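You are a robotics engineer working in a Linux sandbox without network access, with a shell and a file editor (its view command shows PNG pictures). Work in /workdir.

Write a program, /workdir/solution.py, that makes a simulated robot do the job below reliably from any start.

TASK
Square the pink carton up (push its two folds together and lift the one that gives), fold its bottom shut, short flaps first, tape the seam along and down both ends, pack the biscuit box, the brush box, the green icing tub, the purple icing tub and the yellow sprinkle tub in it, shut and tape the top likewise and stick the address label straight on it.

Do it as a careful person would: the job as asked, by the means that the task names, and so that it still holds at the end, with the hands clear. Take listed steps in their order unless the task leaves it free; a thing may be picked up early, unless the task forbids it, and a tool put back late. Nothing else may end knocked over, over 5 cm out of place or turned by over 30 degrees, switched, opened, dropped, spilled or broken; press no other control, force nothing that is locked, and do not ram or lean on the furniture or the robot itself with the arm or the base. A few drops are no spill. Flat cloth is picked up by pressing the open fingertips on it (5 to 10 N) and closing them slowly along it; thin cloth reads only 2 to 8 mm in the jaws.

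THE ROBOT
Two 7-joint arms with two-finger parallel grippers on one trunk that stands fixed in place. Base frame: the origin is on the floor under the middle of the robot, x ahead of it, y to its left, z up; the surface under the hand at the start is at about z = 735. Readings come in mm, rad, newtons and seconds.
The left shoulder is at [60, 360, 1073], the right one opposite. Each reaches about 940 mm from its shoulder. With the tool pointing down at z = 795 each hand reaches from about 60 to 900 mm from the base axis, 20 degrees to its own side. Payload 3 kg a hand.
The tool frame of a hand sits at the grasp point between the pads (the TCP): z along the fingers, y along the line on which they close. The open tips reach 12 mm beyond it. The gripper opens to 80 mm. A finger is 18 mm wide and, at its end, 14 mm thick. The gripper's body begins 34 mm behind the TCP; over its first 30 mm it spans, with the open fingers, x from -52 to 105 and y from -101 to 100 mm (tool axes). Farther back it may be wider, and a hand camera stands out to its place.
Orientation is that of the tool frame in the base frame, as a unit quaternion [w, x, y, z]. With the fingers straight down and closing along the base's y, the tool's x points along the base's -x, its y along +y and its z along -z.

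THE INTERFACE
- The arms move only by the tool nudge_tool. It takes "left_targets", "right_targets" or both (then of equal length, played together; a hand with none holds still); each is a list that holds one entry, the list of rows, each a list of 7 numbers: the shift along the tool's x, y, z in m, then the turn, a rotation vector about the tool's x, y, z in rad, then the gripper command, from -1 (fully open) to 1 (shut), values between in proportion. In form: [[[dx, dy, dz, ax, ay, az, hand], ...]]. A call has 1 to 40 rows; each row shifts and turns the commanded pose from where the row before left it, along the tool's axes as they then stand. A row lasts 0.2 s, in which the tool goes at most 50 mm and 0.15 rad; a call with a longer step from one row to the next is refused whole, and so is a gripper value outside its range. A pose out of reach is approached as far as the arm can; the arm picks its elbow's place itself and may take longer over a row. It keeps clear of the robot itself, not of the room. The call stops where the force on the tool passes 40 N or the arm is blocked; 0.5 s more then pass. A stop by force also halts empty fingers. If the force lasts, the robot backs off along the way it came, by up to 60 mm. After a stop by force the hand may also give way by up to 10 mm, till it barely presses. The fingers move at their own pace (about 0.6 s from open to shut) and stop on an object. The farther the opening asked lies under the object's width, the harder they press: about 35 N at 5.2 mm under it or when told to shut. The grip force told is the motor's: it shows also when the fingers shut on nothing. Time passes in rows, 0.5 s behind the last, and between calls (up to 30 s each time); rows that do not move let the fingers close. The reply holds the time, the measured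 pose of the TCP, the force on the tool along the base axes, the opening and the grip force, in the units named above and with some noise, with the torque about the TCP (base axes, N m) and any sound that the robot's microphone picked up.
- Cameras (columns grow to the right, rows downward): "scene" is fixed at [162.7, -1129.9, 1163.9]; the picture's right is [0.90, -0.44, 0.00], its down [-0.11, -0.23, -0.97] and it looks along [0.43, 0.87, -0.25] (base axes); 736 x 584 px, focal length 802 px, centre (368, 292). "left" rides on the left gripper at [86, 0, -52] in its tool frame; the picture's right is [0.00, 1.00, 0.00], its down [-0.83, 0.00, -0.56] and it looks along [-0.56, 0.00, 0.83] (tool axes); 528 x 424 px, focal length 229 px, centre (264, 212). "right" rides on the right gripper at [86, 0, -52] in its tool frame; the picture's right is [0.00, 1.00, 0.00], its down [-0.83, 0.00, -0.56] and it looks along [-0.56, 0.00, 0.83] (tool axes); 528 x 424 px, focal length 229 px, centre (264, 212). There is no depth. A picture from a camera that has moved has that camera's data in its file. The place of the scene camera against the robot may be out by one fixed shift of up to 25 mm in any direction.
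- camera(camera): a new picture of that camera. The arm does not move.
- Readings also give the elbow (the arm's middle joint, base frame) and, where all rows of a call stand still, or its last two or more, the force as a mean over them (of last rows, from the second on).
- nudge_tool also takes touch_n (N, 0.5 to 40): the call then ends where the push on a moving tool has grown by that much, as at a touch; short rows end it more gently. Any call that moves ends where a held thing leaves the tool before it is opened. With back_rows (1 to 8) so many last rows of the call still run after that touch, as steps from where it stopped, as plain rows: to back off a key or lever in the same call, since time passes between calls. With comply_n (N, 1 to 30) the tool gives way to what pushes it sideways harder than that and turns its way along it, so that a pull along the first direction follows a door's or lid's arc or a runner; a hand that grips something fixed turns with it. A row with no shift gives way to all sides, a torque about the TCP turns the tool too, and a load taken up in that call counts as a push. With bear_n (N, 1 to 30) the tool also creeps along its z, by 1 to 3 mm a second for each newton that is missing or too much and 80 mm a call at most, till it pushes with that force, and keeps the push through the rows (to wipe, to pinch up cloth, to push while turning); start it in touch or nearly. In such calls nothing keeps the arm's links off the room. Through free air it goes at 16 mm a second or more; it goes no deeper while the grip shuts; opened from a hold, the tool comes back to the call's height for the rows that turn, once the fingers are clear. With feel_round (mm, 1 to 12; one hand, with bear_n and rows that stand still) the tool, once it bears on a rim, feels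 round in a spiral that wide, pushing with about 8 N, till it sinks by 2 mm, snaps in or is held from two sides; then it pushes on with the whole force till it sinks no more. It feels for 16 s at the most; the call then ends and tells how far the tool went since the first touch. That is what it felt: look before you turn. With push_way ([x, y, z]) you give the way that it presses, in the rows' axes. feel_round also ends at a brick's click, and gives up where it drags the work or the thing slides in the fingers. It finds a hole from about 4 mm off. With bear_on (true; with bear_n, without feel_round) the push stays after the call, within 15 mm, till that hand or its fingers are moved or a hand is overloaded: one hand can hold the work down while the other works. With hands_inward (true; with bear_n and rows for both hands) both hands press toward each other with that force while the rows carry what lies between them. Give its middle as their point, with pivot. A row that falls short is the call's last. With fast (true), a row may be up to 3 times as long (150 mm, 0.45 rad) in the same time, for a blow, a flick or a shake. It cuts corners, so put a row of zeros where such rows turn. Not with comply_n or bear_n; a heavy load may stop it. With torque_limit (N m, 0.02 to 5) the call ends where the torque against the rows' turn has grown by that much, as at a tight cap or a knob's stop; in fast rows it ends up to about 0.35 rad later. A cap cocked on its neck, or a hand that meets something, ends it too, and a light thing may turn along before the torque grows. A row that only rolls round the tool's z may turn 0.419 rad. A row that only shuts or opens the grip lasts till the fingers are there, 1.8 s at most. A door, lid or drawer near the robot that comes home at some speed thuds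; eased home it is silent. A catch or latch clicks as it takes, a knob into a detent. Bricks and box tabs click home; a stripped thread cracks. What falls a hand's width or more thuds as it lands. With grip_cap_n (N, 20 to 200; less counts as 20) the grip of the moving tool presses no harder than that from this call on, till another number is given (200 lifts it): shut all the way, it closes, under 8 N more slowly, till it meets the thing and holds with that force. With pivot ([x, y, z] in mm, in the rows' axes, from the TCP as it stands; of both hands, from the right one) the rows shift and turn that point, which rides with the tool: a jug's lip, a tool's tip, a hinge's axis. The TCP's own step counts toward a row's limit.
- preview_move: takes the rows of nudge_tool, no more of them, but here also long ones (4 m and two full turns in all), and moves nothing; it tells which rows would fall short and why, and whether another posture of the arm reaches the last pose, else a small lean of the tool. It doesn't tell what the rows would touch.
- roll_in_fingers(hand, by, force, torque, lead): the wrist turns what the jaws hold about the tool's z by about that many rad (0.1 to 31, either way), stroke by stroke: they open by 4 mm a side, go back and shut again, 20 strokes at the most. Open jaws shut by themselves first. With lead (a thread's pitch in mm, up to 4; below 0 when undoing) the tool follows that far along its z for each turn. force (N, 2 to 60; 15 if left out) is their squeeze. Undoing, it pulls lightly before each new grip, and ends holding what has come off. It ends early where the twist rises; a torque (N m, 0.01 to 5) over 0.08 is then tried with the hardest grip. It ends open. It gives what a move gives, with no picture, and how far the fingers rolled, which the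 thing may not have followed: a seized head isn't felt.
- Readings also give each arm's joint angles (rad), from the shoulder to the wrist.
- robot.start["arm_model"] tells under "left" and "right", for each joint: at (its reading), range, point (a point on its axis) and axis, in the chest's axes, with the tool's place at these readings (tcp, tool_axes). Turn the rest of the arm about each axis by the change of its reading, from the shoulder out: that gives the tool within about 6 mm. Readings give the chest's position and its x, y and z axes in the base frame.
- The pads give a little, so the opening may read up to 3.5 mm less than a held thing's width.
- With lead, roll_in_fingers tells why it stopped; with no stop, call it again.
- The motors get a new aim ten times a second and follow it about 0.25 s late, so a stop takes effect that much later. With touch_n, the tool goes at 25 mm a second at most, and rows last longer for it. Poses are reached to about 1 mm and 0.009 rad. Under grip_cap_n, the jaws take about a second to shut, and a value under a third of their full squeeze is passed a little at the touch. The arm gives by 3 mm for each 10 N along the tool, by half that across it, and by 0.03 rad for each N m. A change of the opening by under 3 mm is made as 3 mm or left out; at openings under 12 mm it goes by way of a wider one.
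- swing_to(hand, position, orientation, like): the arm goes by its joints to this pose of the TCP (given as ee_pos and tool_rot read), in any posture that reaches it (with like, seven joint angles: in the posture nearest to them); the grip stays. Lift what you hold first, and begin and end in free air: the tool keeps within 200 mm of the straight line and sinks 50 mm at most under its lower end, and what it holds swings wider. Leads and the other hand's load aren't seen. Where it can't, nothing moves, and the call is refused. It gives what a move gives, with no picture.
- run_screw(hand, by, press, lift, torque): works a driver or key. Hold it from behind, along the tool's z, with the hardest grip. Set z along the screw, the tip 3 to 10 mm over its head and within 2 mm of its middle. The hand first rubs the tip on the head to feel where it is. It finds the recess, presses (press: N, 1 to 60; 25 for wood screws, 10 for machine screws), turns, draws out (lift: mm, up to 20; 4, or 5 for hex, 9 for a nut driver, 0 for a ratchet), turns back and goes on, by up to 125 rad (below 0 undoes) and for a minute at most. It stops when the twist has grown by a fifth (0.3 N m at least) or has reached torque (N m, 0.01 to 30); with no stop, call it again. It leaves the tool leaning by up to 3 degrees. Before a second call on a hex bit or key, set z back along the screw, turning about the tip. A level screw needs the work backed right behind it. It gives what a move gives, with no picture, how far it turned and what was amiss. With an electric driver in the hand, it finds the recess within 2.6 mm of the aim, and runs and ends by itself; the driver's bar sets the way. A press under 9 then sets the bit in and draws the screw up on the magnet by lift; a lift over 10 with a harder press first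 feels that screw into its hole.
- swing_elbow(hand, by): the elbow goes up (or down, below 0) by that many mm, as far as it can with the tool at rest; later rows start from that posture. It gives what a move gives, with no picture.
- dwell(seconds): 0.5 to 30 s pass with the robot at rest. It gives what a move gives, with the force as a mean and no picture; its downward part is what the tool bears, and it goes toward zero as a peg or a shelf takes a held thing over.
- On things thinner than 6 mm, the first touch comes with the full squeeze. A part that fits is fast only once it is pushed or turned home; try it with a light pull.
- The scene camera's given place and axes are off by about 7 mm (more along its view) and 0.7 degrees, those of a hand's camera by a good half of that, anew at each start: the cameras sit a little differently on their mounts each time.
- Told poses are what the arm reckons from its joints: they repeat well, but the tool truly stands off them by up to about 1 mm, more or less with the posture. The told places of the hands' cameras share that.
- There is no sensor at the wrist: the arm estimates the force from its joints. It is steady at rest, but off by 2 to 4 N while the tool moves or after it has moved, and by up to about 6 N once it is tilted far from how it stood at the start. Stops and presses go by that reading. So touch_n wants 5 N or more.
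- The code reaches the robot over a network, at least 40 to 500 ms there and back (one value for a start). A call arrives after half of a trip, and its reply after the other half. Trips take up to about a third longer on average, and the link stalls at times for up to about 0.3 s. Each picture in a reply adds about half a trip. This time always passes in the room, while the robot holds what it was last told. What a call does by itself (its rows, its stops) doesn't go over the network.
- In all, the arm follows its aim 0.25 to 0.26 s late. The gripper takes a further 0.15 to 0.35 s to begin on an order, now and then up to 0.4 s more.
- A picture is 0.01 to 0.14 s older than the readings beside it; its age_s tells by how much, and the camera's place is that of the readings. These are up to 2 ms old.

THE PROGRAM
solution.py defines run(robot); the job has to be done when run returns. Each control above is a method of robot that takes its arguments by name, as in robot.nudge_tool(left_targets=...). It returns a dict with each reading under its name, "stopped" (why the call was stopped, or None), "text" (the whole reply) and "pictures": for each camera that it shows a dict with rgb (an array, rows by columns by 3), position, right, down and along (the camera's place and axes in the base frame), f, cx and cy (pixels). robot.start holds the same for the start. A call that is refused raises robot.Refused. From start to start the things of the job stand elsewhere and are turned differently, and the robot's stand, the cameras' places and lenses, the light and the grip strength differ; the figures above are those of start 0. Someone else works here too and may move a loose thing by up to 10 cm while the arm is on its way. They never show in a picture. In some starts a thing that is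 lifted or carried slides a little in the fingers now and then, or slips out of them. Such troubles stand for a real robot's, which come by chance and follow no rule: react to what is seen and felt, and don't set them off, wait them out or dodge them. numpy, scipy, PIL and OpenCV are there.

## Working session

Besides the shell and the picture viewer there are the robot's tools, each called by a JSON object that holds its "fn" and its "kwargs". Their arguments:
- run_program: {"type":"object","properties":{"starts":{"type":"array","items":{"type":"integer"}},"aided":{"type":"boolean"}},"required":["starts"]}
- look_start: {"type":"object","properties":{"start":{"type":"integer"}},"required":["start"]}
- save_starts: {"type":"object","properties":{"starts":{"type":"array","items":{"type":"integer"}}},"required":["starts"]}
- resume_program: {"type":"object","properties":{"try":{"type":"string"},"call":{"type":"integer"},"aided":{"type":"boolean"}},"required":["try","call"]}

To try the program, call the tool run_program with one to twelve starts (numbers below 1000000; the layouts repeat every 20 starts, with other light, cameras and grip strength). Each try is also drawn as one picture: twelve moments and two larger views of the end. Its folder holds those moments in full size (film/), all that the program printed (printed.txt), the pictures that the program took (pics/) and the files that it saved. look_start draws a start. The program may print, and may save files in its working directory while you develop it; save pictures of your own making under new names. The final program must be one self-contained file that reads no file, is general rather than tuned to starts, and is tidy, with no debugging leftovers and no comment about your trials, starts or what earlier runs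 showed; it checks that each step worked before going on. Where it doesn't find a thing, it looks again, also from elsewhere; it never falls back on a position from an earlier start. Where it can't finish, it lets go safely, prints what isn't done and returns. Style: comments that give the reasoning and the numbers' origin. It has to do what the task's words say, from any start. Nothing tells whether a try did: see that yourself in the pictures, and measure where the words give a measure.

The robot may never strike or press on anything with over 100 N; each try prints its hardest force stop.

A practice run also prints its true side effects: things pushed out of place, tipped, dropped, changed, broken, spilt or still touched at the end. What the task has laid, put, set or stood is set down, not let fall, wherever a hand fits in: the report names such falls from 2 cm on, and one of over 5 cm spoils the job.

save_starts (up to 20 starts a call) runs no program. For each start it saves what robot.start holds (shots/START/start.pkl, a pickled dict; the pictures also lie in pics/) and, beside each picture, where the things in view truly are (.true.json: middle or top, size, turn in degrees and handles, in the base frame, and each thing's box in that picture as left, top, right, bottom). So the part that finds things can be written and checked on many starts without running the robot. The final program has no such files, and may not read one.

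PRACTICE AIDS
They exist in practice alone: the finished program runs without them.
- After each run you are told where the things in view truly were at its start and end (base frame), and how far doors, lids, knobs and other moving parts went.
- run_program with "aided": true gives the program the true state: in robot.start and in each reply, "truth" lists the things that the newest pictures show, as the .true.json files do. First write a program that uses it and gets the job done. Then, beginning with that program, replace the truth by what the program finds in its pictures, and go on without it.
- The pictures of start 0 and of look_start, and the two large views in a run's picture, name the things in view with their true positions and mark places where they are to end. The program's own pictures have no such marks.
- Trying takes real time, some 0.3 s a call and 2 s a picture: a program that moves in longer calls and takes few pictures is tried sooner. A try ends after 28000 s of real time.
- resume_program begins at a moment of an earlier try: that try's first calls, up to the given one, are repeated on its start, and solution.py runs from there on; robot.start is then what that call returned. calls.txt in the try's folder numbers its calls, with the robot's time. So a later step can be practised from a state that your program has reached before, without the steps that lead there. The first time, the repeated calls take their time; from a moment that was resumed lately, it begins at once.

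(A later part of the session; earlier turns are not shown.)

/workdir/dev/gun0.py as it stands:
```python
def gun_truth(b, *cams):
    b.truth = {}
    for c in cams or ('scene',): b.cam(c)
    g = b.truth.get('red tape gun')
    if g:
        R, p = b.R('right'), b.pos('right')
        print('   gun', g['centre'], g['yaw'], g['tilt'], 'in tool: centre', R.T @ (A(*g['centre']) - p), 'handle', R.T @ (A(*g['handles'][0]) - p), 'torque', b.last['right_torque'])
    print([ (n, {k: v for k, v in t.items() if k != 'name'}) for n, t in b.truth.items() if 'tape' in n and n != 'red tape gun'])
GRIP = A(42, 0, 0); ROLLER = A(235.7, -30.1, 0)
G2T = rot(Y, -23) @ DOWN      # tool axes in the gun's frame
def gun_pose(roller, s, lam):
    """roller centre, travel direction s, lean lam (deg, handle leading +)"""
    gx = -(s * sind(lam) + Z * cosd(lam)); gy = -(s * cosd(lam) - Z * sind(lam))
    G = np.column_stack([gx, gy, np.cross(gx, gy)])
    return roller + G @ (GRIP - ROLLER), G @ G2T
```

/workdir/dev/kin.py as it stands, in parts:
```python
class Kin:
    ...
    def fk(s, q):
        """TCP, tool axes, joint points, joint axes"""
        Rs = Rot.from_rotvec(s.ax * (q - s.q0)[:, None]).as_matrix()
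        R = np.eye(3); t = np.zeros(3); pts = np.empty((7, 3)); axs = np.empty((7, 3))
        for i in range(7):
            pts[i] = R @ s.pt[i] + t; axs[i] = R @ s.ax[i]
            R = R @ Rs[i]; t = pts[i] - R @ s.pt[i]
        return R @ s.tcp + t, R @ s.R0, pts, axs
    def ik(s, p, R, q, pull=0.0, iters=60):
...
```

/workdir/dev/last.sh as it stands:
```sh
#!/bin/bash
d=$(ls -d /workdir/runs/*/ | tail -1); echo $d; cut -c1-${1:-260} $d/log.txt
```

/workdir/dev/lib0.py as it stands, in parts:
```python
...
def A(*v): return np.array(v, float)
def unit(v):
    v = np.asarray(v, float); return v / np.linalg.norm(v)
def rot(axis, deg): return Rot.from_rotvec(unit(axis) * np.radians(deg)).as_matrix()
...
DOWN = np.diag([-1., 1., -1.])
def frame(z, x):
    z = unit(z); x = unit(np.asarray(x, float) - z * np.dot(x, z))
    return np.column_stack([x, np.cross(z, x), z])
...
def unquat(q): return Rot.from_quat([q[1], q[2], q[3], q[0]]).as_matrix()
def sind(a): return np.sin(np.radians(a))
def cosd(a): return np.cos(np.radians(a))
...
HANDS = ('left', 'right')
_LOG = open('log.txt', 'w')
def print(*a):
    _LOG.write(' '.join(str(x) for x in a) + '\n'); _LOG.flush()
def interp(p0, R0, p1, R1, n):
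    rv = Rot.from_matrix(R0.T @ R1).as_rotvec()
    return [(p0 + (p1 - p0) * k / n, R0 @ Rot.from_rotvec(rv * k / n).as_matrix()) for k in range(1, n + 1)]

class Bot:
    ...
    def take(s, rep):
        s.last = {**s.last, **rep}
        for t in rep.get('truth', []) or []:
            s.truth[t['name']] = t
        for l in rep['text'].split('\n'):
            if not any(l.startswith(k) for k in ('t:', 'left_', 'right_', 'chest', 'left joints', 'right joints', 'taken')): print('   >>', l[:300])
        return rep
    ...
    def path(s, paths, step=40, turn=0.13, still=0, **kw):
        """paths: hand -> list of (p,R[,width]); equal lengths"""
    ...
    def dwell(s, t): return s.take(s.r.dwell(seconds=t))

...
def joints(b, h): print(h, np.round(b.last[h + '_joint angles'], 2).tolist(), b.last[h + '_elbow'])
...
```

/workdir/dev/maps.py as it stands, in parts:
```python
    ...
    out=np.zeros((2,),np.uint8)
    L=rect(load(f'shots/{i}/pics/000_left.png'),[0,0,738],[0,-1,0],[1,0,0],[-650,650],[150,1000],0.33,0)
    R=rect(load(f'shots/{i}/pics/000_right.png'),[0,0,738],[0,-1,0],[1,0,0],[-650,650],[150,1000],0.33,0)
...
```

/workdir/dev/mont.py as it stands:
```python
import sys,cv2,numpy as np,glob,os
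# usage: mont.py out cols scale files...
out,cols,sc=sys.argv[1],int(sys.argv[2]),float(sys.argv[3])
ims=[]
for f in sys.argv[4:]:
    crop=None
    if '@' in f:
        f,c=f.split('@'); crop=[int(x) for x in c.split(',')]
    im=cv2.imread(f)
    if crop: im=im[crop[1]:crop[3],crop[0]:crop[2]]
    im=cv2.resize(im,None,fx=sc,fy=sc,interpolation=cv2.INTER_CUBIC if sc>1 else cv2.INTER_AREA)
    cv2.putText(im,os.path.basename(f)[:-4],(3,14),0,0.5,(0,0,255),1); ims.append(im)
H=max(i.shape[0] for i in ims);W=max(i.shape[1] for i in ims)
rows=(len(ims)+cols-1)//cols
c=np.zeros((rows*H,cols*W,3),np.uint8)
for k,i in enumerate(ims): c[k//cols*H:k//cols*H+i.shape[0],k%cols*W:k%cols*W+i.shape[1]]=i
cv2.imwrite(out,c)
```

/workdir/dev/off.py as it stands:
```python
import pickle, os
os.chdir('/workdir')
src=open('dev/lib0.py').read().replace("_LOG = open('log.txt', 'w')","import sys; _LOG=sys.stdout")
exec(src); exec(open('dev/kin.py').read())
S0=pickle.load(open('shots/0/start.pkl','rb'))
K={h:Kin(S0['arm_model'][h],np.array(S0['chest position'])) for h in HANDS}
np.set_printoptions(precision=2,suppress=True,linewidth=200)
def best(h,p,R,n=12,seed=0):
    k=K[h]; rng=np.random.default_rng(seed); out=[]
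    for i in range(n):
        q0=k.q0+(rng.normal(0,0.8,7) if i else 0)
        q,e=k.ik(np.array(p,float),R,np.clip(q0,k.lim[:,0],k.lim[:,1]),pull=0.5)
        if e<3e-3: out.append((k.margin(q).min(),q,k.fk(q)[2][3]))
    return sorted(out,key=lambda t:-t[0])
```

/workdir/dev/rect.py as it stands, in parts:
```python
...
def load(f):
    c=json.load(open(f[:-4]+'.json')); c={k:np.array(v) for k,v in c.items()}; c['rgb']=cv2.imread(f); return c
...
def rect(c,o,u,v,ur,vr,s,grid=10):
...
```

View /workdir/v/a.png

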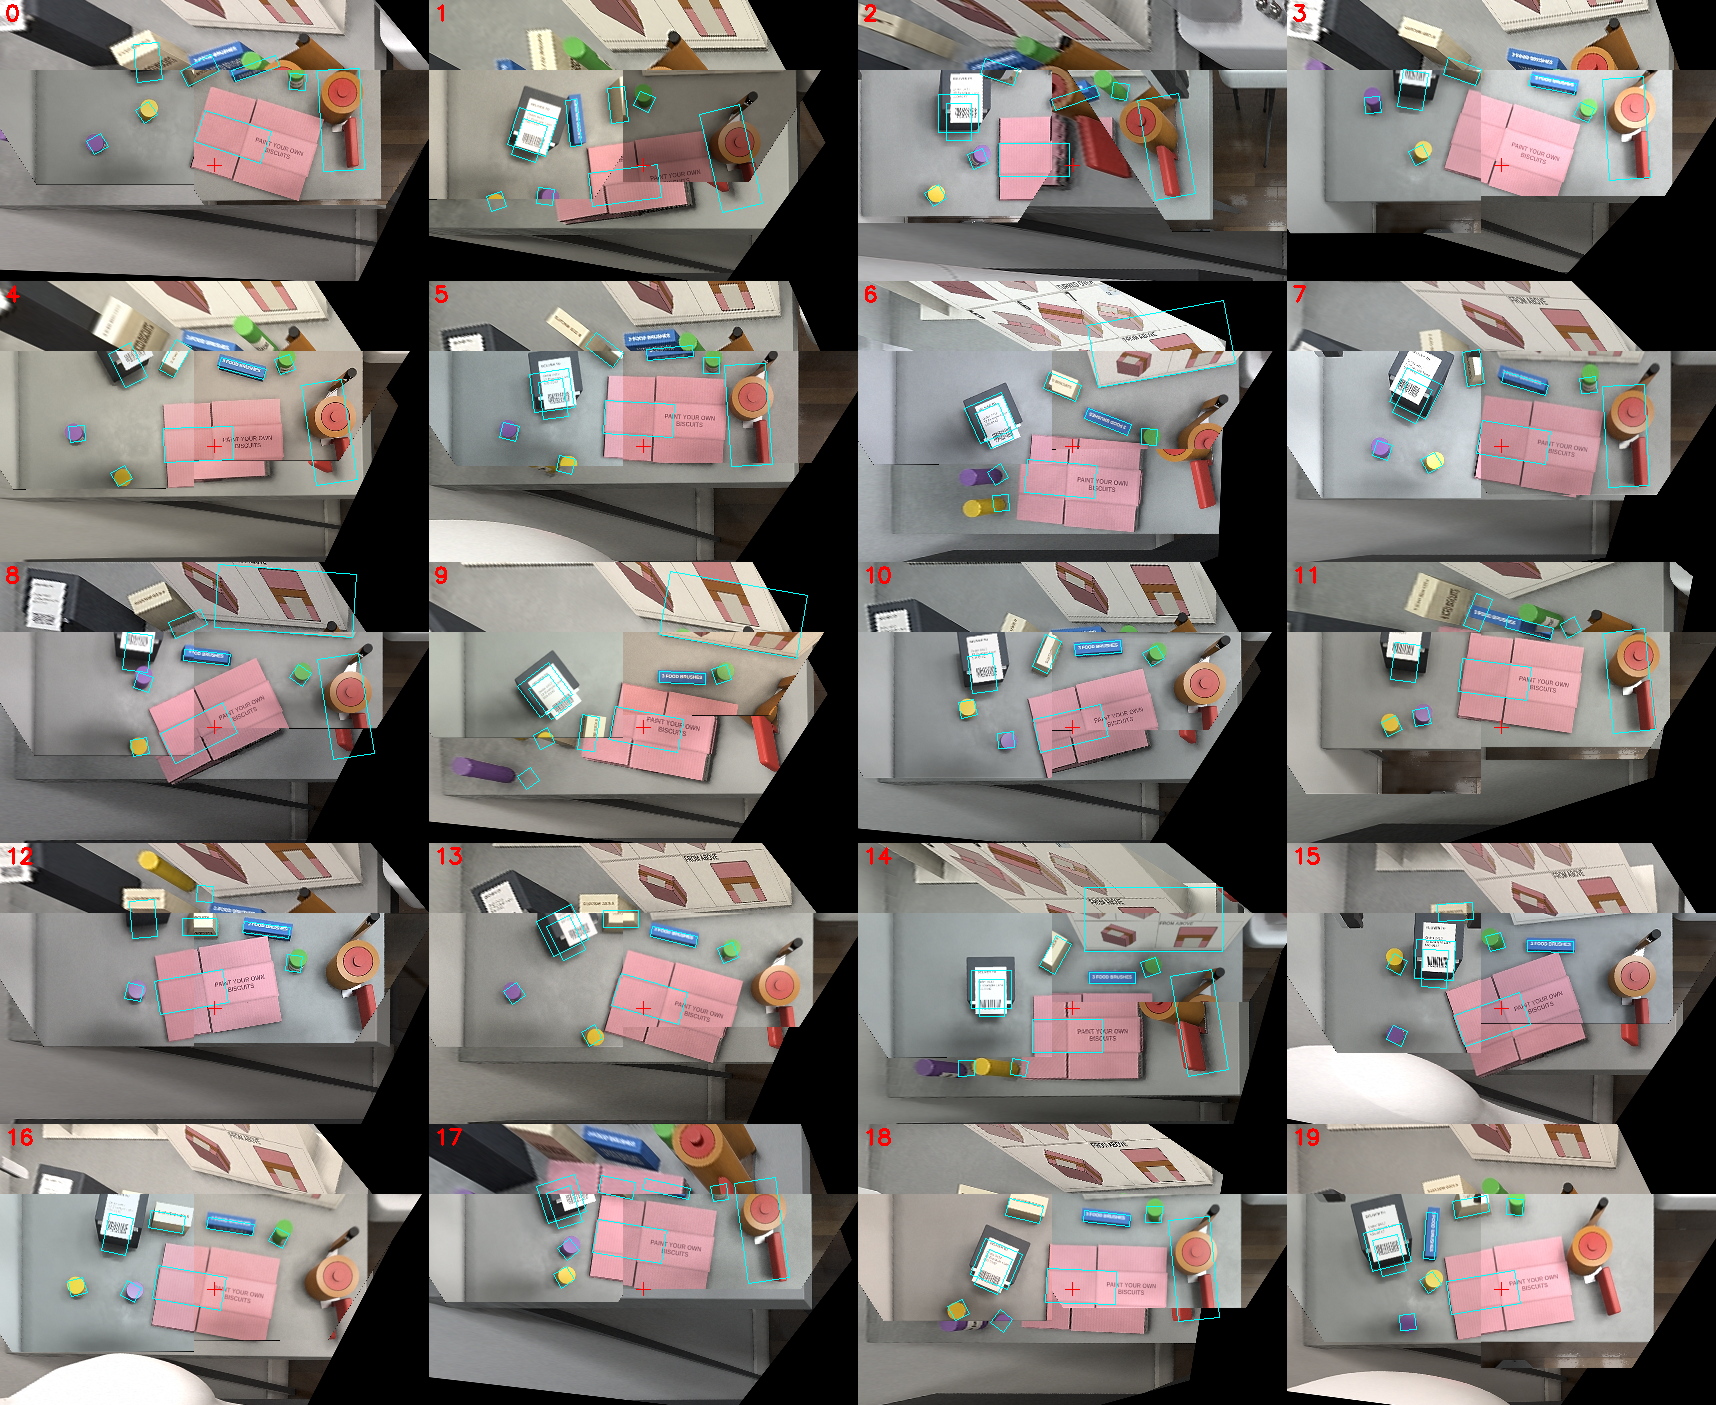

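```bash
cd /workdir; rm v/a.png; python dev/mont.py v/a.png 2 1 runs/014_start4/film/02_20s.png runs/014_start4/pics/011_scene.png runs/014_start4/film/04_26s.png runs/014_start4/pics/012_left.png
```

```text
(no output)
```

View /workdir/v/a.png

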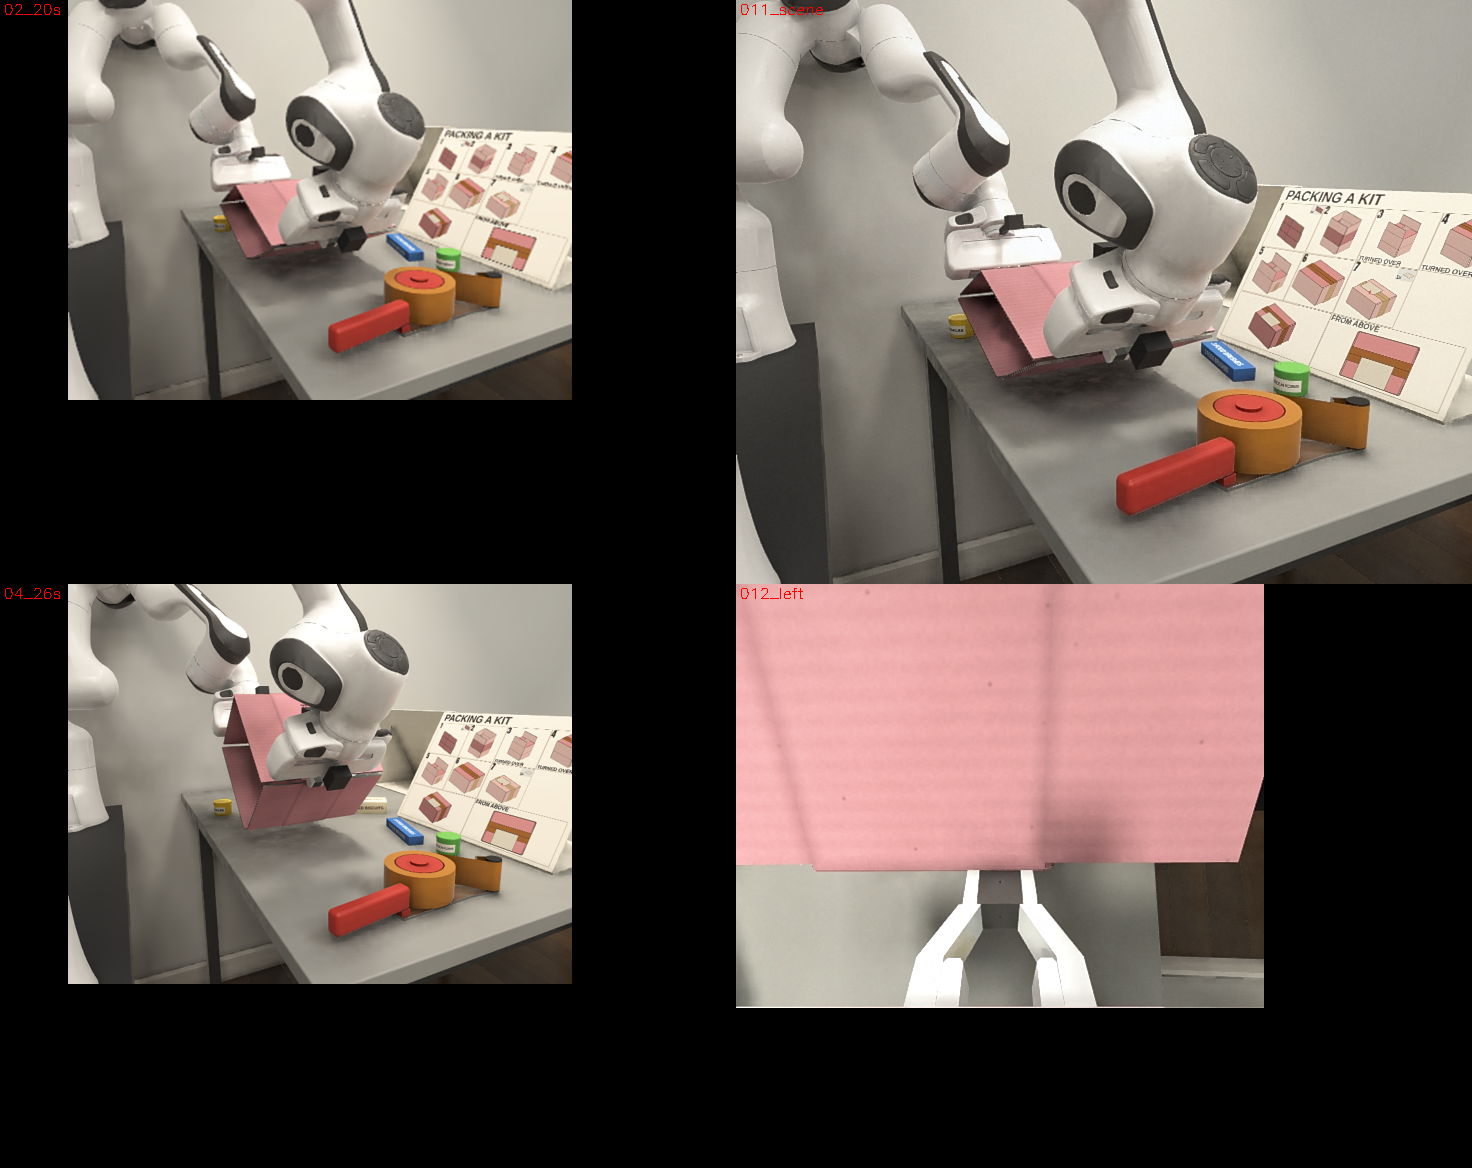

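```bash
cd /workdir; cat > /tmp/w.py <<'E'
import sys; sys.path.insert(0,'dev')
from rect import *
ims=[]
for i in range(20):
    L=rect(load(f'shots/{i}/pics/000_left.png'),[0,0,735],[0,-1,0],[1,0,0],[-900,-400],[200,700],0.6,100)
    cv2.putText(L,str(i),(255,290),0,0.7,(0,0,255),2); ims.append(L)
cv2.imwrite('v/a.png',np.vstack([np.hstack(ims[j*5:j*5+5]) for j in range(4)]))
E
python /tmp/w.py
```

```text
(no output)
```

View /workdir/v/a.png

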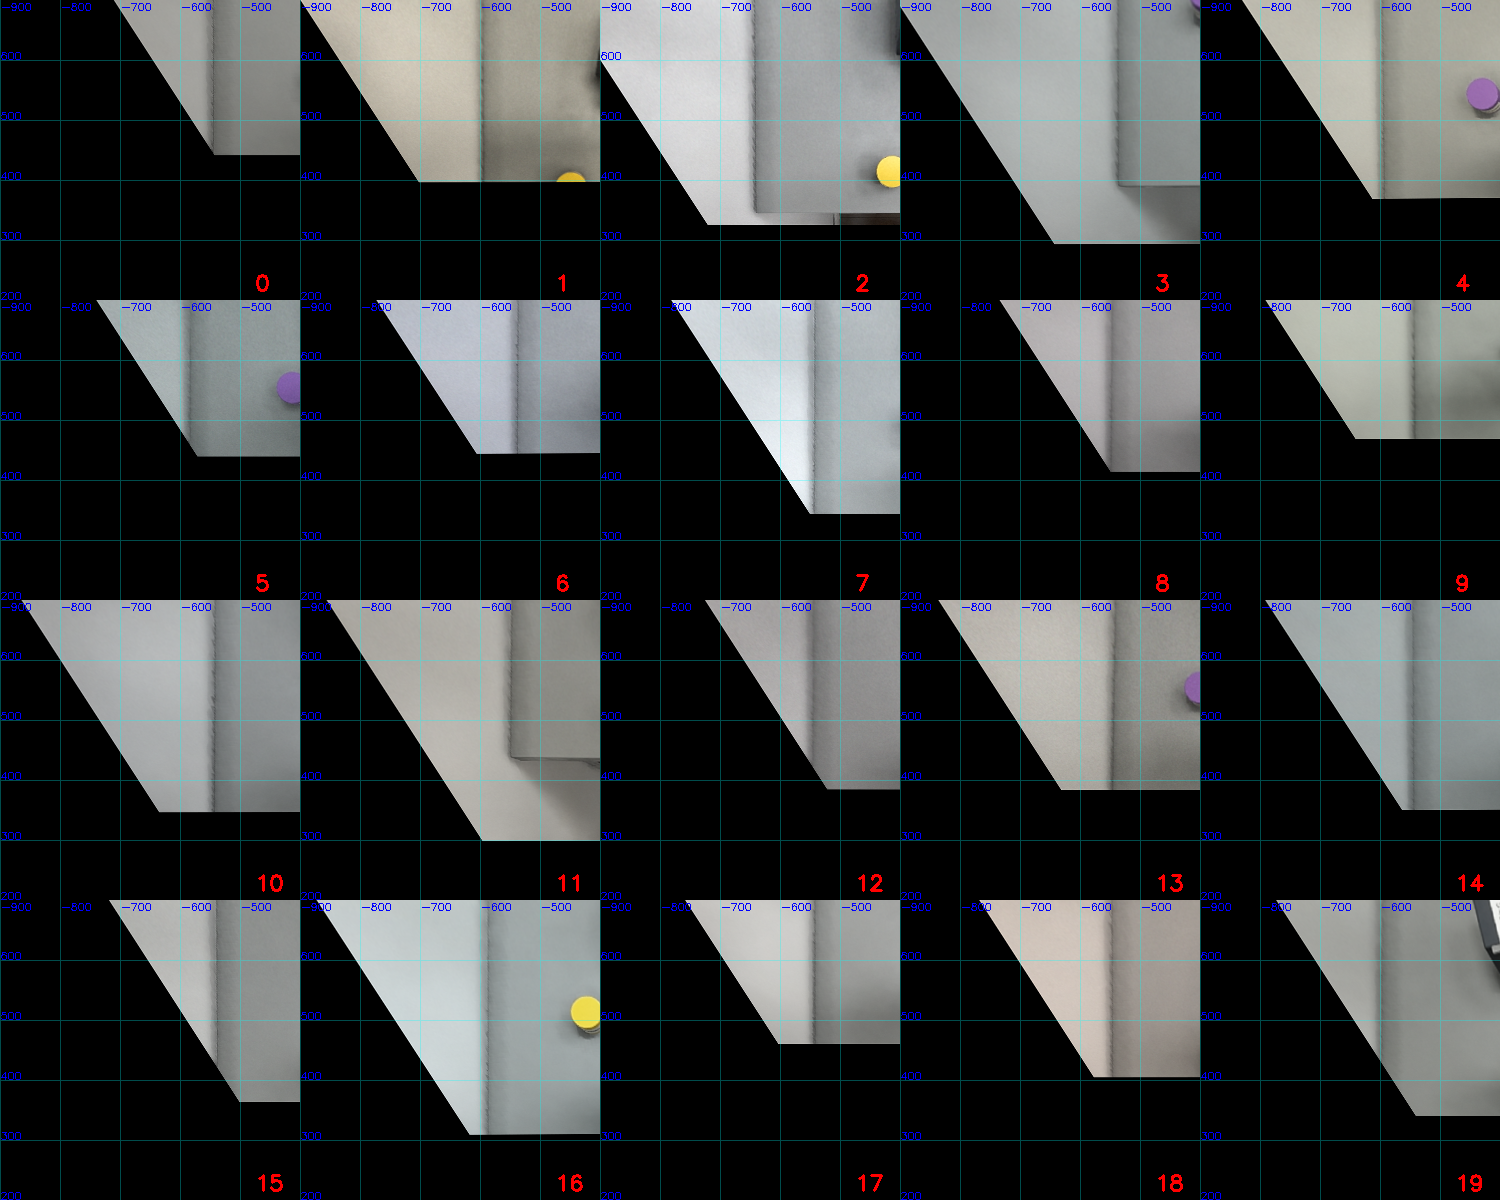

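```bash
cd /workdir; python - <<'E'
s=open('dev/lib0.py').read()
s=s.replace("""        for t in rep.get('truth', []) or []:""","""        with open('joints.jsonl', 'a') as f: f.write(json.dumps({k: np.asarray(v).tolist() for k, v in rep.items() if k == 't' or k.endswith(('angles', 'ee_pos', 'tool_rot', 'elbow'))}) + '\\n')
        for t in rep.get('truth', []) or []:""")
s=s.replace("'right joints', 'taken')","'right joints', 'taken', 'hardest press', 'stops so far')")
open('dev/lib0.py','w').write(s)
E
cat > dev/e7.py <<'E'
def run(robot):
    b = Bot(robot)
    M = np.diag([1., -1, 1])
    def both(p, R, n):
        pl, Rl = b.cmd['left']; pr, Rr = b.cmd['right']
        for l, r in zip(interp(pl, Rl, p, R, n), interp(pr, Rr, M @ p, M @ R @ M, n)):
            b.path({'left': [l], 'right': [r]}, step=15, turn=0.06); joints(b, 'left'); 
        print('--')
    b.dwell(3); joints(b, 'left')
    both(A(480, 170, 900), frame(-Z, -Y), 5)
    both(A(480, 170, 900), frame(-Z - Y, -Y), 6)
    b.dwell(3); joints(b, 'left')
    b.path({'left': [(None, None)]}, still=15); joints(b, 'left')
    b.take(robot.swing_elbow(hand='left', by=50)); joints(b, 'left')
    b.path({'left': [(None, None)]}, still=15); joints(b, 'left')
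    both(A(480, 170, 1000), frame(-Z - Y, -Y), 3)
    both(A(480, 170, 950), rot(Y, 90) @ frame(-Z - Y, -Y), 6)
    both(A(480, 170, 900), frame(-Z - Y, -Y), 6)
    both(A(600, 170, 900), DOWN, 6)
    both(A(400, 170, 900), rot(Z, -90) @ DOWN, 6)
    both(A(400, 170, 900), frame(-Z - Y, Y), 6)
    both(A(582, 233, 1045), DOWN, 6)
E
cat dev/lib0.py dev/e7.py > solution.py
```

```text
(no output)
```

{"fn": "run_program", "kwargs": {"starts": [2]}}

```text
start 2: the program ran to its end; ended at 94 s after 55 calls; force stops 0; side effects: none; picture: runs/015_start2/film.png
truly, at the start (base frame, mm): pink carton middle [515.0, 115.0, 737.0], turned -90.0 degrees; biscuit box middle [782.0, 221.0, 752.0], turned -108.0 degrees; pink carton inside top [470.0, 115.0, 813.0], turned -90.0 degrees; brush box middle [704.0, -9.0, 745.0], turned -72.0 degrees; green icing tub middle [723.0, -145.0, 753.0], turned 170.0 degrees; purple icing tub middle [518.0, 286.0, 753.0], turned -159.0 degrees; yellow sprinkle tub middle [407.0, 414.0, 753.0], turned -58.0 degrees; address label middle [630.0, 345.0, 810.0], turned -90.0 degrees; label feeder middle [656.0, 345.0, 772.0], turned -90.0 degrees; red tape gun middle [554.0, -286.0, 764.0], turned 10.0 degrees; pink carton left bottom flap middle [430.0, 145.0, 743.0], turned to 0.0 degrees (shut 90.0, open 0.0); pink carton left wall middle [515.0, 145.0, 743.0], turned to 2.0 degrees (shut 90.0, open 0.0); pink carton left top flap middle [600.0, 145.0, 743.0], turned to 0.0 degrees (shut 90.0, open 0.0); pink carton front bottom flap middle [426.0, 115.0, 737.0], turned to 0.0 degrees (shut 90.0, open 0.0); pink carton front top flap middle [604.0, 115.0, 737.0], turned to 0.0 degrees (shut 90.0, open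 0.0)
truly, at the end (base frame, mm): pink carton middle [515.0, 115.0, 737.0], turned -90.0 degrees; biscuit box middle [782.0, 221.0, 752.0], turned -108.0 degrees; pink carton inside top [470.0, 115.0, 813.0], turned -90.0 degrees; brush box middle [704.0, -9.0, 745.0], turned -72.0 degrees; green icing tub middle [723.0, -145.0, 753.0], turned 170.0 degrees; purple icing tub middle [518.0, 286.0, 753.0], turned -159.0 degrees; yellow sprinkle tub middle [407.0, 414.0, 753.0], turned -58.0 degrees; address label middle [630.0, 345.0, 810.0], turned -90.0 degrees; red tape gun middle [554.0, -286.0, 764.0], turned 10.0 degrees; label feeder middle [656.0, 345.0, 772.0], turned -90.0 degrees; pink carton left top flap middle [600.0, 145.0, 743.0], turned to 0.0 degrees (shut 90.0, open 0.0); pink carton left wall middle [515.0, 145.0, 743.0], turned to 2.0 degrees (shut 90.0, open 0.0); pink carton front top flap middle [604.0, 115.0, 737.0], turned to 0.0 degrees (shut 90.0, open 0.0); pink carton right top flap middle [600.0, -65.0, 739.0], turned to -0.0 degrees (shut 90.0, open 0.0); pink carton left bottom flap middle [430.0, 145.0, 743.0], turned to 0.0 degrees (shut 90.0, open 0.0); pink carton right wall middle [515.0, -65.0, 739.0], turned to 2.0 degrees (shut 90.0, open 0.0)
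truly, parts that move: pink carton left bottom flap turns from 90 (shut) to 0 (open) degrees: 0 at the start, 0 to 0 on the way, 0 at the end; pink carton left wall turns from 90 (shut) to 0 (open) degrees: 2 at the start, 2 to 2 on the way, 2 at the end; pink carton left top flap turns from 90 (shut) to 0 (open) degrees: 0 at the start, 0 to 0 on the way, 0 at the end; pink carton front bottom flap turns from 90 (shut) to 0 (open) degrees: 0 at the start, 0 to 0 on the way, 0 at the end; pink carton front top flap turns from 90 (shut) to 0 (open) degrees: 0 at the start, 0 to 0 on the way, 0 at the end; pink carton right bottom flap turns from 90 (shut) to 0 (open) degrees: -0 at the start, -0 to -0 on the way, -0 at the end; pink carton right wall turns from 90 (shut) to 0 (open) degrees: 2 at the start, 2 to 2 on the way, 2 at the end; pink carton back wall turns from 90 (shut) to 0 (open) degrees: 178 at the start, 178 to 178 on the way, 178 at the end
```

```bash
cd /workdir; dev/last.sh
```

```text
/workdir/runs/015_start2/
left [-0.23, -0.33, 0.03, 2.6, 0.01, 0.87, -0.21] [35.9, 351.9, 1399.1]
left [-0.22, -0.31, 0.16, 2.64, 0.06, 0.81, 0.2] [45.0, 342.9, 1398.9]
left [-0.21, -0.26, 0.28, 2.65, 0.1, 0.74, 0.62] [60.1, 337.0, 1398.9]
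left [-0.2, -0.18, 0.4, 2.63, 0.12, 0.68, 1.06] [82.9, 332.0, 1397.9]
left [-0.18, -0.08, 0.51, 2.59, 0.06, 0.62, 1.53] [114.1, 329.0, 1393.9]
left [-0.14, 0.05, 0.56, 2.52, -0.05, 0.58, 2.03] [150.8, 328.0, 1385.0]
--
left [-0.16, 0.04, 0.57, 2.56, 0.2, 0.51, 1.8] [146.9, 329.1, 1385.9]
left [-0.18, 0.03, 0.58, 2.57, 0.48, 0.48, 1.54] [145.8, 330.0, 1387.1]
left [-0.2, 0.03, 0.58, 2.57, 0.76, 0.52, 1.29] [147.1, 331.0, 1386.9]
left [-0.23, 0.04, 0.58, 2.56, 0.96, 0.58, 1.08] [150.9, 335.0, 1386.1]
left [-0.26, 0.06, 0.56, 2.55, 1.14, 0.66, 0.9] [155.9, 340.2, 1384.0]
left [-0.29, 0.09, 0.54, 2.54, 1.25, 0.76, 0.76] [166.0, 348.0, 1382.0]
--
left [-0.3, 0.09, 0.54, 2.54, 1.24, 0.76, 0.76] [166.0, 348.0, 1382.0]
left [-0.3, 0.09, 0.54, 2.54, 1.24, 0.76, 0.76] [166.0, 348.0, 1382.0]
   >> left hand out of reach, approached as far as the arm can: row 1
left [-0.3, 0.09, 0.54, 2.54, 1.24, 0.76, 0.76] [166.0, 348.0, 1382.0]
left [-0.3, 0.09, 0.54, 2.54, 1.24, 0.76, 0.76] [166.0, 348.0, 1382.0]
left [-0.3, -0.02, 0.53, 2.55, 1.21, 0.84, 0.84] [136.0, 339.0, 1389.9]
left [-0.3, -0.11, 0.52, 2.55, 1.18, 0.91, 0.92] [106.1, 332.0, 1395.2]
left [-0.3, -0.2, 0.5, 2.54, 1.14, 0.99, 0.99] [81.1, 325.0, 1397.0]
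--
left [-0.33, -0.08, 0.49, 2.44, 0.97, 1.13, 1.24] [119.0, 338.9, 1394.1]
left [-0.34, 0.07, 0.47, 2.32, 0.86, 1.28, 1.44] [161.9, 355.9, 1383.0]
left [-0.41, 0.22, 0.52, 2.21, 0.78, 1.43, 1.64] [204.0, 378.0, 1365.9]
left [-0.4, 0.37, 0.5, 2.11, 0.74, 1.57, 1.82] [242.0, 394.1, 1342.1]
left [-0.39, 0.51, 0.47, 2.02, 0.74, 1.71, 2.0] [276.0, 408.1, 1313.0]
left [-0.02, 0.59, 0.06, 1.92, 0.9, 1.97, 2.07] [304.0, 361.1, 1290.1]
--
left [-0.0, 0.5, 0.06, 1.99, 0.85, 1.8, 1.89] [283.0, 355.9, 1312.2]
left [0.02, 0.4, 0.06, 2.09, 0.83, 1.62, 1.71] [258.1, 352.1, 1332.8]
left [0.04, 0.29, 0.07, 2.2, 0.85, 1.41, 1.52] [229.9, 348.0, 1352.0]
left [0.06, 0.2, 0.08, 2.33, 0.92, 1.2, 1.32] [201.9, 345.1, 1366.9]
left [0.08, 0.12, 0.11, 2.45, 1.04, 0.98, 1.07] [179.0, 342.0, 1377.0]
left [0.1, 0.08, 0.14, 2.54, 1.26, 0.8, 0.76] [164.1, 338.0, 1381.9]
--
left [0.11, 0.13, 0.14, 2.44, 1.02, 0.8, 0.72] [179.0, 335.1, 1375.9]
left [0.13, 0.17, 0.13, 2.36, 0.79, 0.8, 0.66] [192.1, 331.8, 1370.0]
left [0.16, 0.22, 0.12, 2.28, 0.58, 0.79, 0.59] [204.1, 326.9, 1363.9]
left [0.19, 0.25, 0.11, 2.21, 0.37, 0.78, 0.52] [214.0, 321.1, 1358.1]
left [0.23, 0.29, 0.09, 2.16, 0.16, 0.76, 0.45] [222.0, 314.0, 1353.1]
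left [0.27, 0.31, 0.07, 2.14, -0.02, 0.7, 0.35] [226.9, 308.1, 1349.1]
--
left [0.25, 0.23, 0.11, 2.25, -0.04, 0.65, 0.13] [206.0, 314.2, 1361.9]
left [0.23, 0.16, 0.15, 2.36, -0.04, 0.62, -0.11] [184.9, 318.1, 1372.0]
left [0.22, 0.09, 0.19, 2.47, -0.03, 0.59, -0.35] [162.2, 322.0, 1380.9]
left [0.22, 0.01, 0.22, 2.56, -0.01, 0.57, -0.61] [138.0, 324.1, 1388.0]
left [0.25, -0.07, 0.23, 2.67, 0.03, 0.54, -0.86] [112.0, 327.8, 1394.0]
left [0.3, -0.15, 0.22, 2.75, 0.06, 0.53, -1.11] [86.0, 333.0, 1396.9]
--
left [0.35, -0.16, 0.16, 2.79, 0.3, 0.47, -1.33] [84.1, 337.0, 1397.9]
left [0.43, -0.16, 0.07, 2.8, 0.59, 0.44, -1.6] [84.7, 342.1, 1398.1]
left [0.48, -0.16, -0.0, 2.8, 0.87, 0.46, -1.87] [87.8, 344.9, 1398.0]
left [0.5, -0.15, -0.06, 2.79, 1.09, 0.53, -2.1] [92.1, 349.1, 1397.8]
left [0.5, -0.14, -0.12, 2.78, 1.24, 0.62, -2.28] [96.9, 351.0, 1397.0]
left [0.48, -0.12, -0.16, 2.77, 1.36, 0.74, -2.44] [105.2, 352.0, 1395.9]
--
left [0.46, -0.17, -0.13, 2.74, 1.26, 0.6, -2.04] [89.1, 356.8, 1397.9]
left [0.42, -0.19, -0.07, 2.7, 1.03, 0.51, -1.55] [81.0, 357.0, 1399.0]
left [0.31, -0.19, 0.01, 2.64, 0.7, 0.5, -1.01] [79.1, 352.8, 1398.9]
left [0.2, -0.16, 0.08, 2.53, 0.38, 0.6, -0.51] [88.0, 348.0, 1397.9]
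left [0.13, -0.1, 0.12, 2.36, 0.14, 0.78, -0.09] [107.0, 343.8, 1396.1]
left [0.11, -0.0, 0.13, 2.14, -0.0, 1.0, 0.24] [139.0, 340.9, 1388.9]
--
```

```bash
cd /workdir; cat > /tmp/t.py <<'E'
exec(open('/workdir/dev/off.py').read())
L=[json.loads(l) for l in open('runs/015_start2/joints.jsonl')]
S2=pickle.load(open('shots/2/start.pkl','rb'))
for h in HANDS:
    k=Kin(S2['arm_model'][h],np.array(S2['chest position']))
    q=np.array(L[0][h+'_joint angles'])
    for a,c in zip(L,L[1:]):
        q=np.array(a[h+'_joint angles'])
        for p,R in interp(np.array(a[h+'_ee_pos']),unquat(a[h+'_tool_rot']),np.array(c[h+'_ee_pos']),unquat(c[h+'_tool_rot']),5):
            q,e=k.ik(p,R,q)
        d=q-np.array(c[h+'_joint angles'])
        if np.abs(d).max()>0.025: print(h,np.array(c[h+'_joint angles']),d,e)
k=K['left']
# self-motion at the left fold
for az in (252,272,296):
    R=frame(-Z*cosd(4)+A(cosd(az),sind(az),0)*sind(4),A(cosd(az),sind(az),0)); p=A(470,170,750)
    k2=Kin(S0['arm_model']['left'],np.array(S0['chest position'])); k2.lim[6]=[-9,9]
    for j3 in (-1.2,-0.8,-0.4,0,0.4,0.8,1.2,1.6):
        q=np.array([0.45-j3,0.3,j3,2.5,0,0.5,2.0]); k2.lim[2]=[j3-1e-6,j3+1e-6]
        q,e=k2.ik(p,R,q,iters=300); print(az,q,round(e,4),k2.fk(q)[2][3])
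E
python /tmp/t.py
```

```text
left [-0.41  0.22  0.53  2.21  0.78  1.43  1.64] [ 0.07 -0.01 -0.07  0.    0.01  0.01 -0.01] 0.0005861231382388027
left [-0.02  0.59  0.06  1.92  0.9   1.97  2.07] [-0.05  0.    0.05  0.   -0.02 -0.02  0.  ] 0.004797639567390139
right [-0.46 -0.21  0.65  2.54  1.17  1.01  0.97] [ 0.06  0.01 -0.06  0.   -0.01 -0.01  0.01] 0.0002523164408038762
right [-0.04  0.59  0.07  1.92  0.9   1.97  2.07] [-0.04  0.    0.05  0.   -0.01 -0.02  0.  ] 0.004669115366959517
252 [ 0.55  0.15 -1.2   3.04 -0.64 -0.09  2.46] 1.1954 [ 166.36  384.9  1380.83]
252 [ 1.38  0.7  -0.8   2.39  1.27  0.57  0.77] 0.0008 [ 164.02  126.97 1276.96]
252 [ 0.96  0.52 -0.4   2.43  0.93  0.33  0.97] 0.0008 [ 214.85  196.2  1309.43]
252 [0.47 0.46 0.   2.49 0.37 0.19 1.36] 0.001 [ 250.86  262.66 1319.55]
252 [-0.11  0.52  0.4   2.47 -0.6   0.22  2.08] 0.0009 [ 285.24  352.46 1309.37]
252 [-0.58  0.73  0.8   2.4  -1.16  0.47  2.45] 0.001 [ 304.41  449.56 1270.16]
252 [0.   0.22 1.2  2.91 0.37 0.02 1.17] 0.9996 [ 157.79  282.93 1375.01]
252 [-0.19  0.2   1.6   2.99  0.74 -0.02  0.78] 1.1491 [ 133.17  289.85 1383.56]
272 [ 0.59  0.18 -1.2   3.01 -0.7  -0.11  2.83] 1.142 [ 173.28  376.7  1378.92]
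272 [ 1.4   0.71 -0.8   2.39  1.31  0.55  1.09] 0.0008 [ 161.52  125.34 1276.35]
272 [ 0.97  0.52 -0.4   2.44  0.98  0.3   1.27] 0.0009 [ 213.19  193.75 1308.8 ]
272 [0.48 0.46 0.   2.5  0.4  0.15 1.69] 0.0009 [ 250.12  260.64 1319.31]
272 [-0.12  0.53  0.4   2.48 -0.69  0.2   2.51] 0.001 [ 286.5   355.86 1308.24]
272 [-0.59  0.73  0.8   2.4  -1.22  0.46  2.85] 0.001 [ 304.23  451.36 1269.55]
272 [ 0.01  0.23  1.2   2.91  0.46 -0.01  1.46] 0.9826 [ 159.59  281.62 1374.08]
272 [-0.21  0.22  1.6   2.97  0.77 -0.06  1.13] 1.1104 [ 141.36  292.83 1382.17]
296 [ 0.65  0.2  -1.2   2.97 -0.73 -0.11  3.24] 1.1253 [ 179.88  365.51 1376.8 ]
296 [ 1.41  0.71 -0.8   2.4   1.35  0.52  1.49] 0.001 [ 157.9   122.67 1275.03]
296 [ 0.98  0.53 -0.4   2.44  1.02  0.27  1.67] 0.0009 [ 211.04  190.41 1307.81]
296 [0.49 0.46 0.   2.52 0.38 0.11 2.14] 0.001 [ 250.    259.71 1319.03]
296 [-0.14  0.53  0.4   2.47 -0.83  0.19  3.05] 0.0009 [ 287.94  359.23 1306.87]
296 [-0.59  0.73  0.8   2.41 -1.29  0.46  3.33] 0.0009 [ 304.12  451.45 1269.64]
296 [ 0.04  0.23  1.2   2.9   0.57 -0.04  1.81] 0.9795 [ 159.01  278.57 1373.47]
296 [-0.22  0.24  1.6   2.97  0.77 -0.11  1.57] 1.0824 [ 147.69  294.91 1380.88]
```

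```bash
cd /workdir; python - <<'E'
import pickle,numpy as np
np.set_printoptions(precision=3,suppress=True,linewidth=200)
S=pickle.load(open('shots/0/start.pkl','rb'))
for h in ('left','right'):
    for k,v in S['arm_model'][h].items(): print(h,k,np.array(v).tolist())
E
cat > dev/kin2.py <<'E'
def rotvecs(R):
    """Rotation vectors of a stack of rotation matrices."""
    return Rot.from_matrix(R).as_rotvec()

class Arm:
    """Kinematics of one arm from robot.start['arm_model'], for many postures at once."""
    def __init__(s, model, chest):
        s.q0 = np.array(model['at']); s.lim = np.array(model['range'])
        s.pt = np.array(model['point']) + chest; s.ax = np.array([unit(a) for a in model['axis']])
        s.tcp = np.array(model['tcp']) + chest; s.R0 = np.array(model['tool_axes']).T
        s.K = np.array([np.cross(np.eye(3), a) for a in s.ax]); s.K2 = s.K @ s.K
    def fk(s, q):
        d = (q - s.q0)[:, :, None, None]
        Rs = np.eye(3) + np.sin(d) * s.K + (1 - np.cos(d)) * s.K2
        n = len(q); R = np.tile(np.eye(3), (n, 1, 1)); t = np.zeros((n, 3))
        pts = np.empty((n, 7, 3)); axs = np.empty((n, 7, 3))
        for i in range(7):
            pts[:, i] = R @ s.pt[i] + t; axs[:, i] = R @ s.ax[i]
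            R = R @ Rs[:, i]; t = pts[:, i] - R @ s.pt[i]
        return R @ s.tcp + t, R @ s.R0, pts, axs
    def ik(s, p, R, q, iters=3):
        for _ in range(iters + 1):
            P, Q, pts, axs = s.fk(q)
            e = np.hstack([(p - P) / 300, rotvecs(R @ Q.transpose(0, 2, 1))])
            err = np.abs(e).max(1)
            if _ == iters or err.max() < 2e-3: break
            Jt = np.concatenate([np.cross(axs, P[:, None] - pts) / 300, axs], 2)
            dq = (Jt @ np.linalg.solve(Jt.transpose(0, 2, 1) @ Jt + 1e-3 * np.eye(6), e[..., None]))[..., 0]
            q = np.clip(q + dq * np.minimum(1, 0.4 / (np.abs(dq).max(1, keepdims=True) + 1e-9)), s.lim[:, 0], s.lim[:, 1])
        return q, err, pts
    def postures(s, p, R, n=80):
        rng = np.random.default_rng(0)
        q = rng.uniform([-1.2, -0.6, -1.2, 1.2, -2.5, -0.3, -3.4], [1.2, 1.2, 1.2, 2.8, 2.5, 2.8, 1.9], (n, 7))
        q, err, _ = s.ik(p, R, q, 40)
        return q[err < 3e-3]
    def margin(s, q): return np.minimum(q - s.lim[:, 0], s.lim[:, 1] - q)
    def follow(s, q, poses):
        """Postures along a path, as the robot's least-motion solver takes them."""
        Q, E, P = [], [], []
        for p, R in poses:
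            q, err, pts = s.ik(p, R, q); Q.append(q); E.append(err); P.append(pts)
        return np.array(Q), np.array(E), np.array(P)
def dense(way, step=40, turn=0.15):
    out = [way[0][:2]]
    for w in way[1:]:
        p, R = out[-1]
        out += interp(p, R, w[0], w[1], max(1, int(np.ceil(max(np.linalg.norm(w[0] - p) / step, Rot.from_matrix(R.T @ w[1]).magnitude() / turn)))))
    return out
E
cat > dev/off.py <<'E'
import pickle, os
os.chdir('/workdir')
src=open('dev/lib0.py').read().replace("_LOG = open('log.txt', 'w')","import sys; _LOG=sys.stdout")
exec(src); exec(open('dev/kin2.py').read()); exec(open('dev/gun0.py').read())
S0=pickle.load(open('shots/0/start.pkl','rb'))
K={h:Arm(S0['arm_model'][h],np.array(S0['chest position'])) for h in HANDS}
np.set_printoptions(precision=2,suppress=True,linewidth=200)
def best(h,way):
    k=K[h]; P=dense(way); q=k.postures(*P[0])
    if not len(q): return -1,None,None
    Q,E,pts=k.follow(q,P)
    sc=k.margin(Q.reshape(-1,7)).reshape(Q.shape).min((0,2))-10*np.maximum(E.max(0)-0.01,0)
    sc=np.minimum(sc,(pts[:,:,3,2].min(0)-1000)/300)
    if h=='left': sc=np.minimum(sc,(470-pts[:,:,3:,1].max((0,2)))/200)
    i=np.argmax(sc); return sc[i],Q[:,i],pts[:,i]
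E
cat > /tmp/t.py <<'E'
exec(open('/workdir/dev/off.py').read())
t0=time.time()
for l0 in (-30,0):
  for c in ((420,0),(500,0),(600,0),(500,-100),(600,-100)):
    row=[]
    for az in range(0,360,15):
        s=A(cosd(az),sind(az),0); m=9
        for top in (914,843):
            C=A(*c,top)
            way=[gun_pose(C-s*120-Z*50,s,l0),gun_pose(C-s*120+Z*12,s,l0),gun_pose(C+Z*12,s,10),gun_pose(C+s*120+Z*12,s,50),gun_pose(C+s*120-Z*55,s,50),gun_pose(C+s*130-Z*55,s,25)]
            m=min(m,best('right',way)[0])
        row.append(f'{az}:{m:.2f}' if m>0.02 else '.')
    print(l0,c,' '.join(row))
print(time.time()-t0)
E
python /tmp/t.py
```

```text
left at [0.15115, -0.00367, 0.08657, 2.14274, -0.00105, 1.00182, 0.23614]
left range [[-2.86234, 2.86234], [-1.72788, 1.72788], [-2.86234, 2.86234], [0.10472, 3.03687], [-2.86234, 2.86234], [-0.57596, 3.12414], [-3.64774, 2.07694]]
left point [[60.0, 360.0, 0.0], [60.0, 360.0, 0.0], [58.8, 360.2, 316.0], [139.0, 340.8, 316.3], [496.7, 254.1, 179.2], [496.7, 254.1, 179.2], [582.4, 233.5, 72.3]]
left axis [[0.0, 0.0, -1.0], [0.1506, 0.9886, 0.0], [0.0037, -0.0006, -1.0], [0.2354, 0.9719, 0.0003], [-0.8192, 0.1983, 0.5381], [0.236, 0.9718, 0.0012], [-0.0011, -0.001, 1.0]]
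left slides [False, False, False, False, False, False, False]
left tcp [582.5, 233.6, -27.7]
left tool_axes [[-1.0, 0.002, -0.0011], [0.002, 1.0, 0.001], [0.0011, 0.001, -1.0]]
right at [0.14661, -0.1501, 0.10367, 2.4117, 0.0199, 0.87912, 0.23649]
right range [[-2.86234, 2.86234], [-1.72788, 1.72788], [-2.86234, 2.86234], [0.10472, 3.03687], [-2.86234, 2.86234], [-0.57596, 3.12414], [-3.64774, 2.07694]]
right point [[60.0, -360.0, 0.0], [60.0, -360.0, 0.0], [13.3, -366.9, 312.4], [92.3, -346.6, 324.7], [430.6, -263.5, 143.3], [430.6, -263.5, 143.3], [516.2, -242.9, 36.3]]
right axis [[0.0, 0.0, 1.0], [-0.146, 0.9893, 0.0], [-0.1479, -0.0218, 0.9888], [-0.2465, 0.969, -0.0155], [0.7488, 0.1803, -0.6378], [-0.2341, 0.9722, -0.0001], [0.0001, -0.0001, -1.0]]
right slides [False, False, False, False, False, False, False]
right tcp [516.2, -242.9, -63.7]
right tool_axes [[-1.0, 0.0001, -0.0001], [0.0001, 1.0, -0.0001], [0.0001, -0.0001, -1.0]]
-30 (420, 0) . . . . . . . . 120:0.11 135:0.21 . . . . . . . . . . . . . .
-30 (500, 0) . . . . . 75:0.11 . . 120:0.20 135:0.03 . . 180:0.04 . . . . . . . . . . .
-30 (600, 0) . . . . . . . 105:0.09 120:0.30 . . . . . . . . . . . . . . .
-30 (500, -100) . . . . . . . 105:0.07 120:0.24 135:0.05 . . . . . . . . . . . . . .
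-30 (600, -100) . . . . . . . 105:0.09 120:0.18 . . 165:0.02 . . . . . . . . . . . .
0 (420, 0) . . . . . 75:0.14 90:0.20 105:0.25 120:0.13 135:0.22 150:0.21 . . . . 225:0.11 240:0.46 255:0.71 270:0.64 285:0.57 300:0.49 . . .
0 (500, 0) . . . . . 75:0.32 90:0.41 105:0.22 120:0.17 135:0.29 150:0.11 . 180:0.05 . 210:0.04 225:0.34 240:0.37 . . . . . . .
0 (600, 0) . . . . . . 90:0.48 105:0.19 120:0.22 135:0.25 . . 180:0.25 195:0.21 . . . . . . . . . .
0 (500, -100) . . . 45:0.02 60:0.15 75:0.20 90:0.26 105:0.13 120:0.18 135:0.26 . . . . 210:0.11 225:0.44 240:0.71 255:0.63 270:0.52 285:0.47 . . . .
0 (600, -100) . . . . . 75:0.49 90:0.26 105:0.17 120:0.22 135:0.14 . 165:0.02 180:0.09 195:0.10 210:0.36 . . . . . . . . .
20.54399609565735
```

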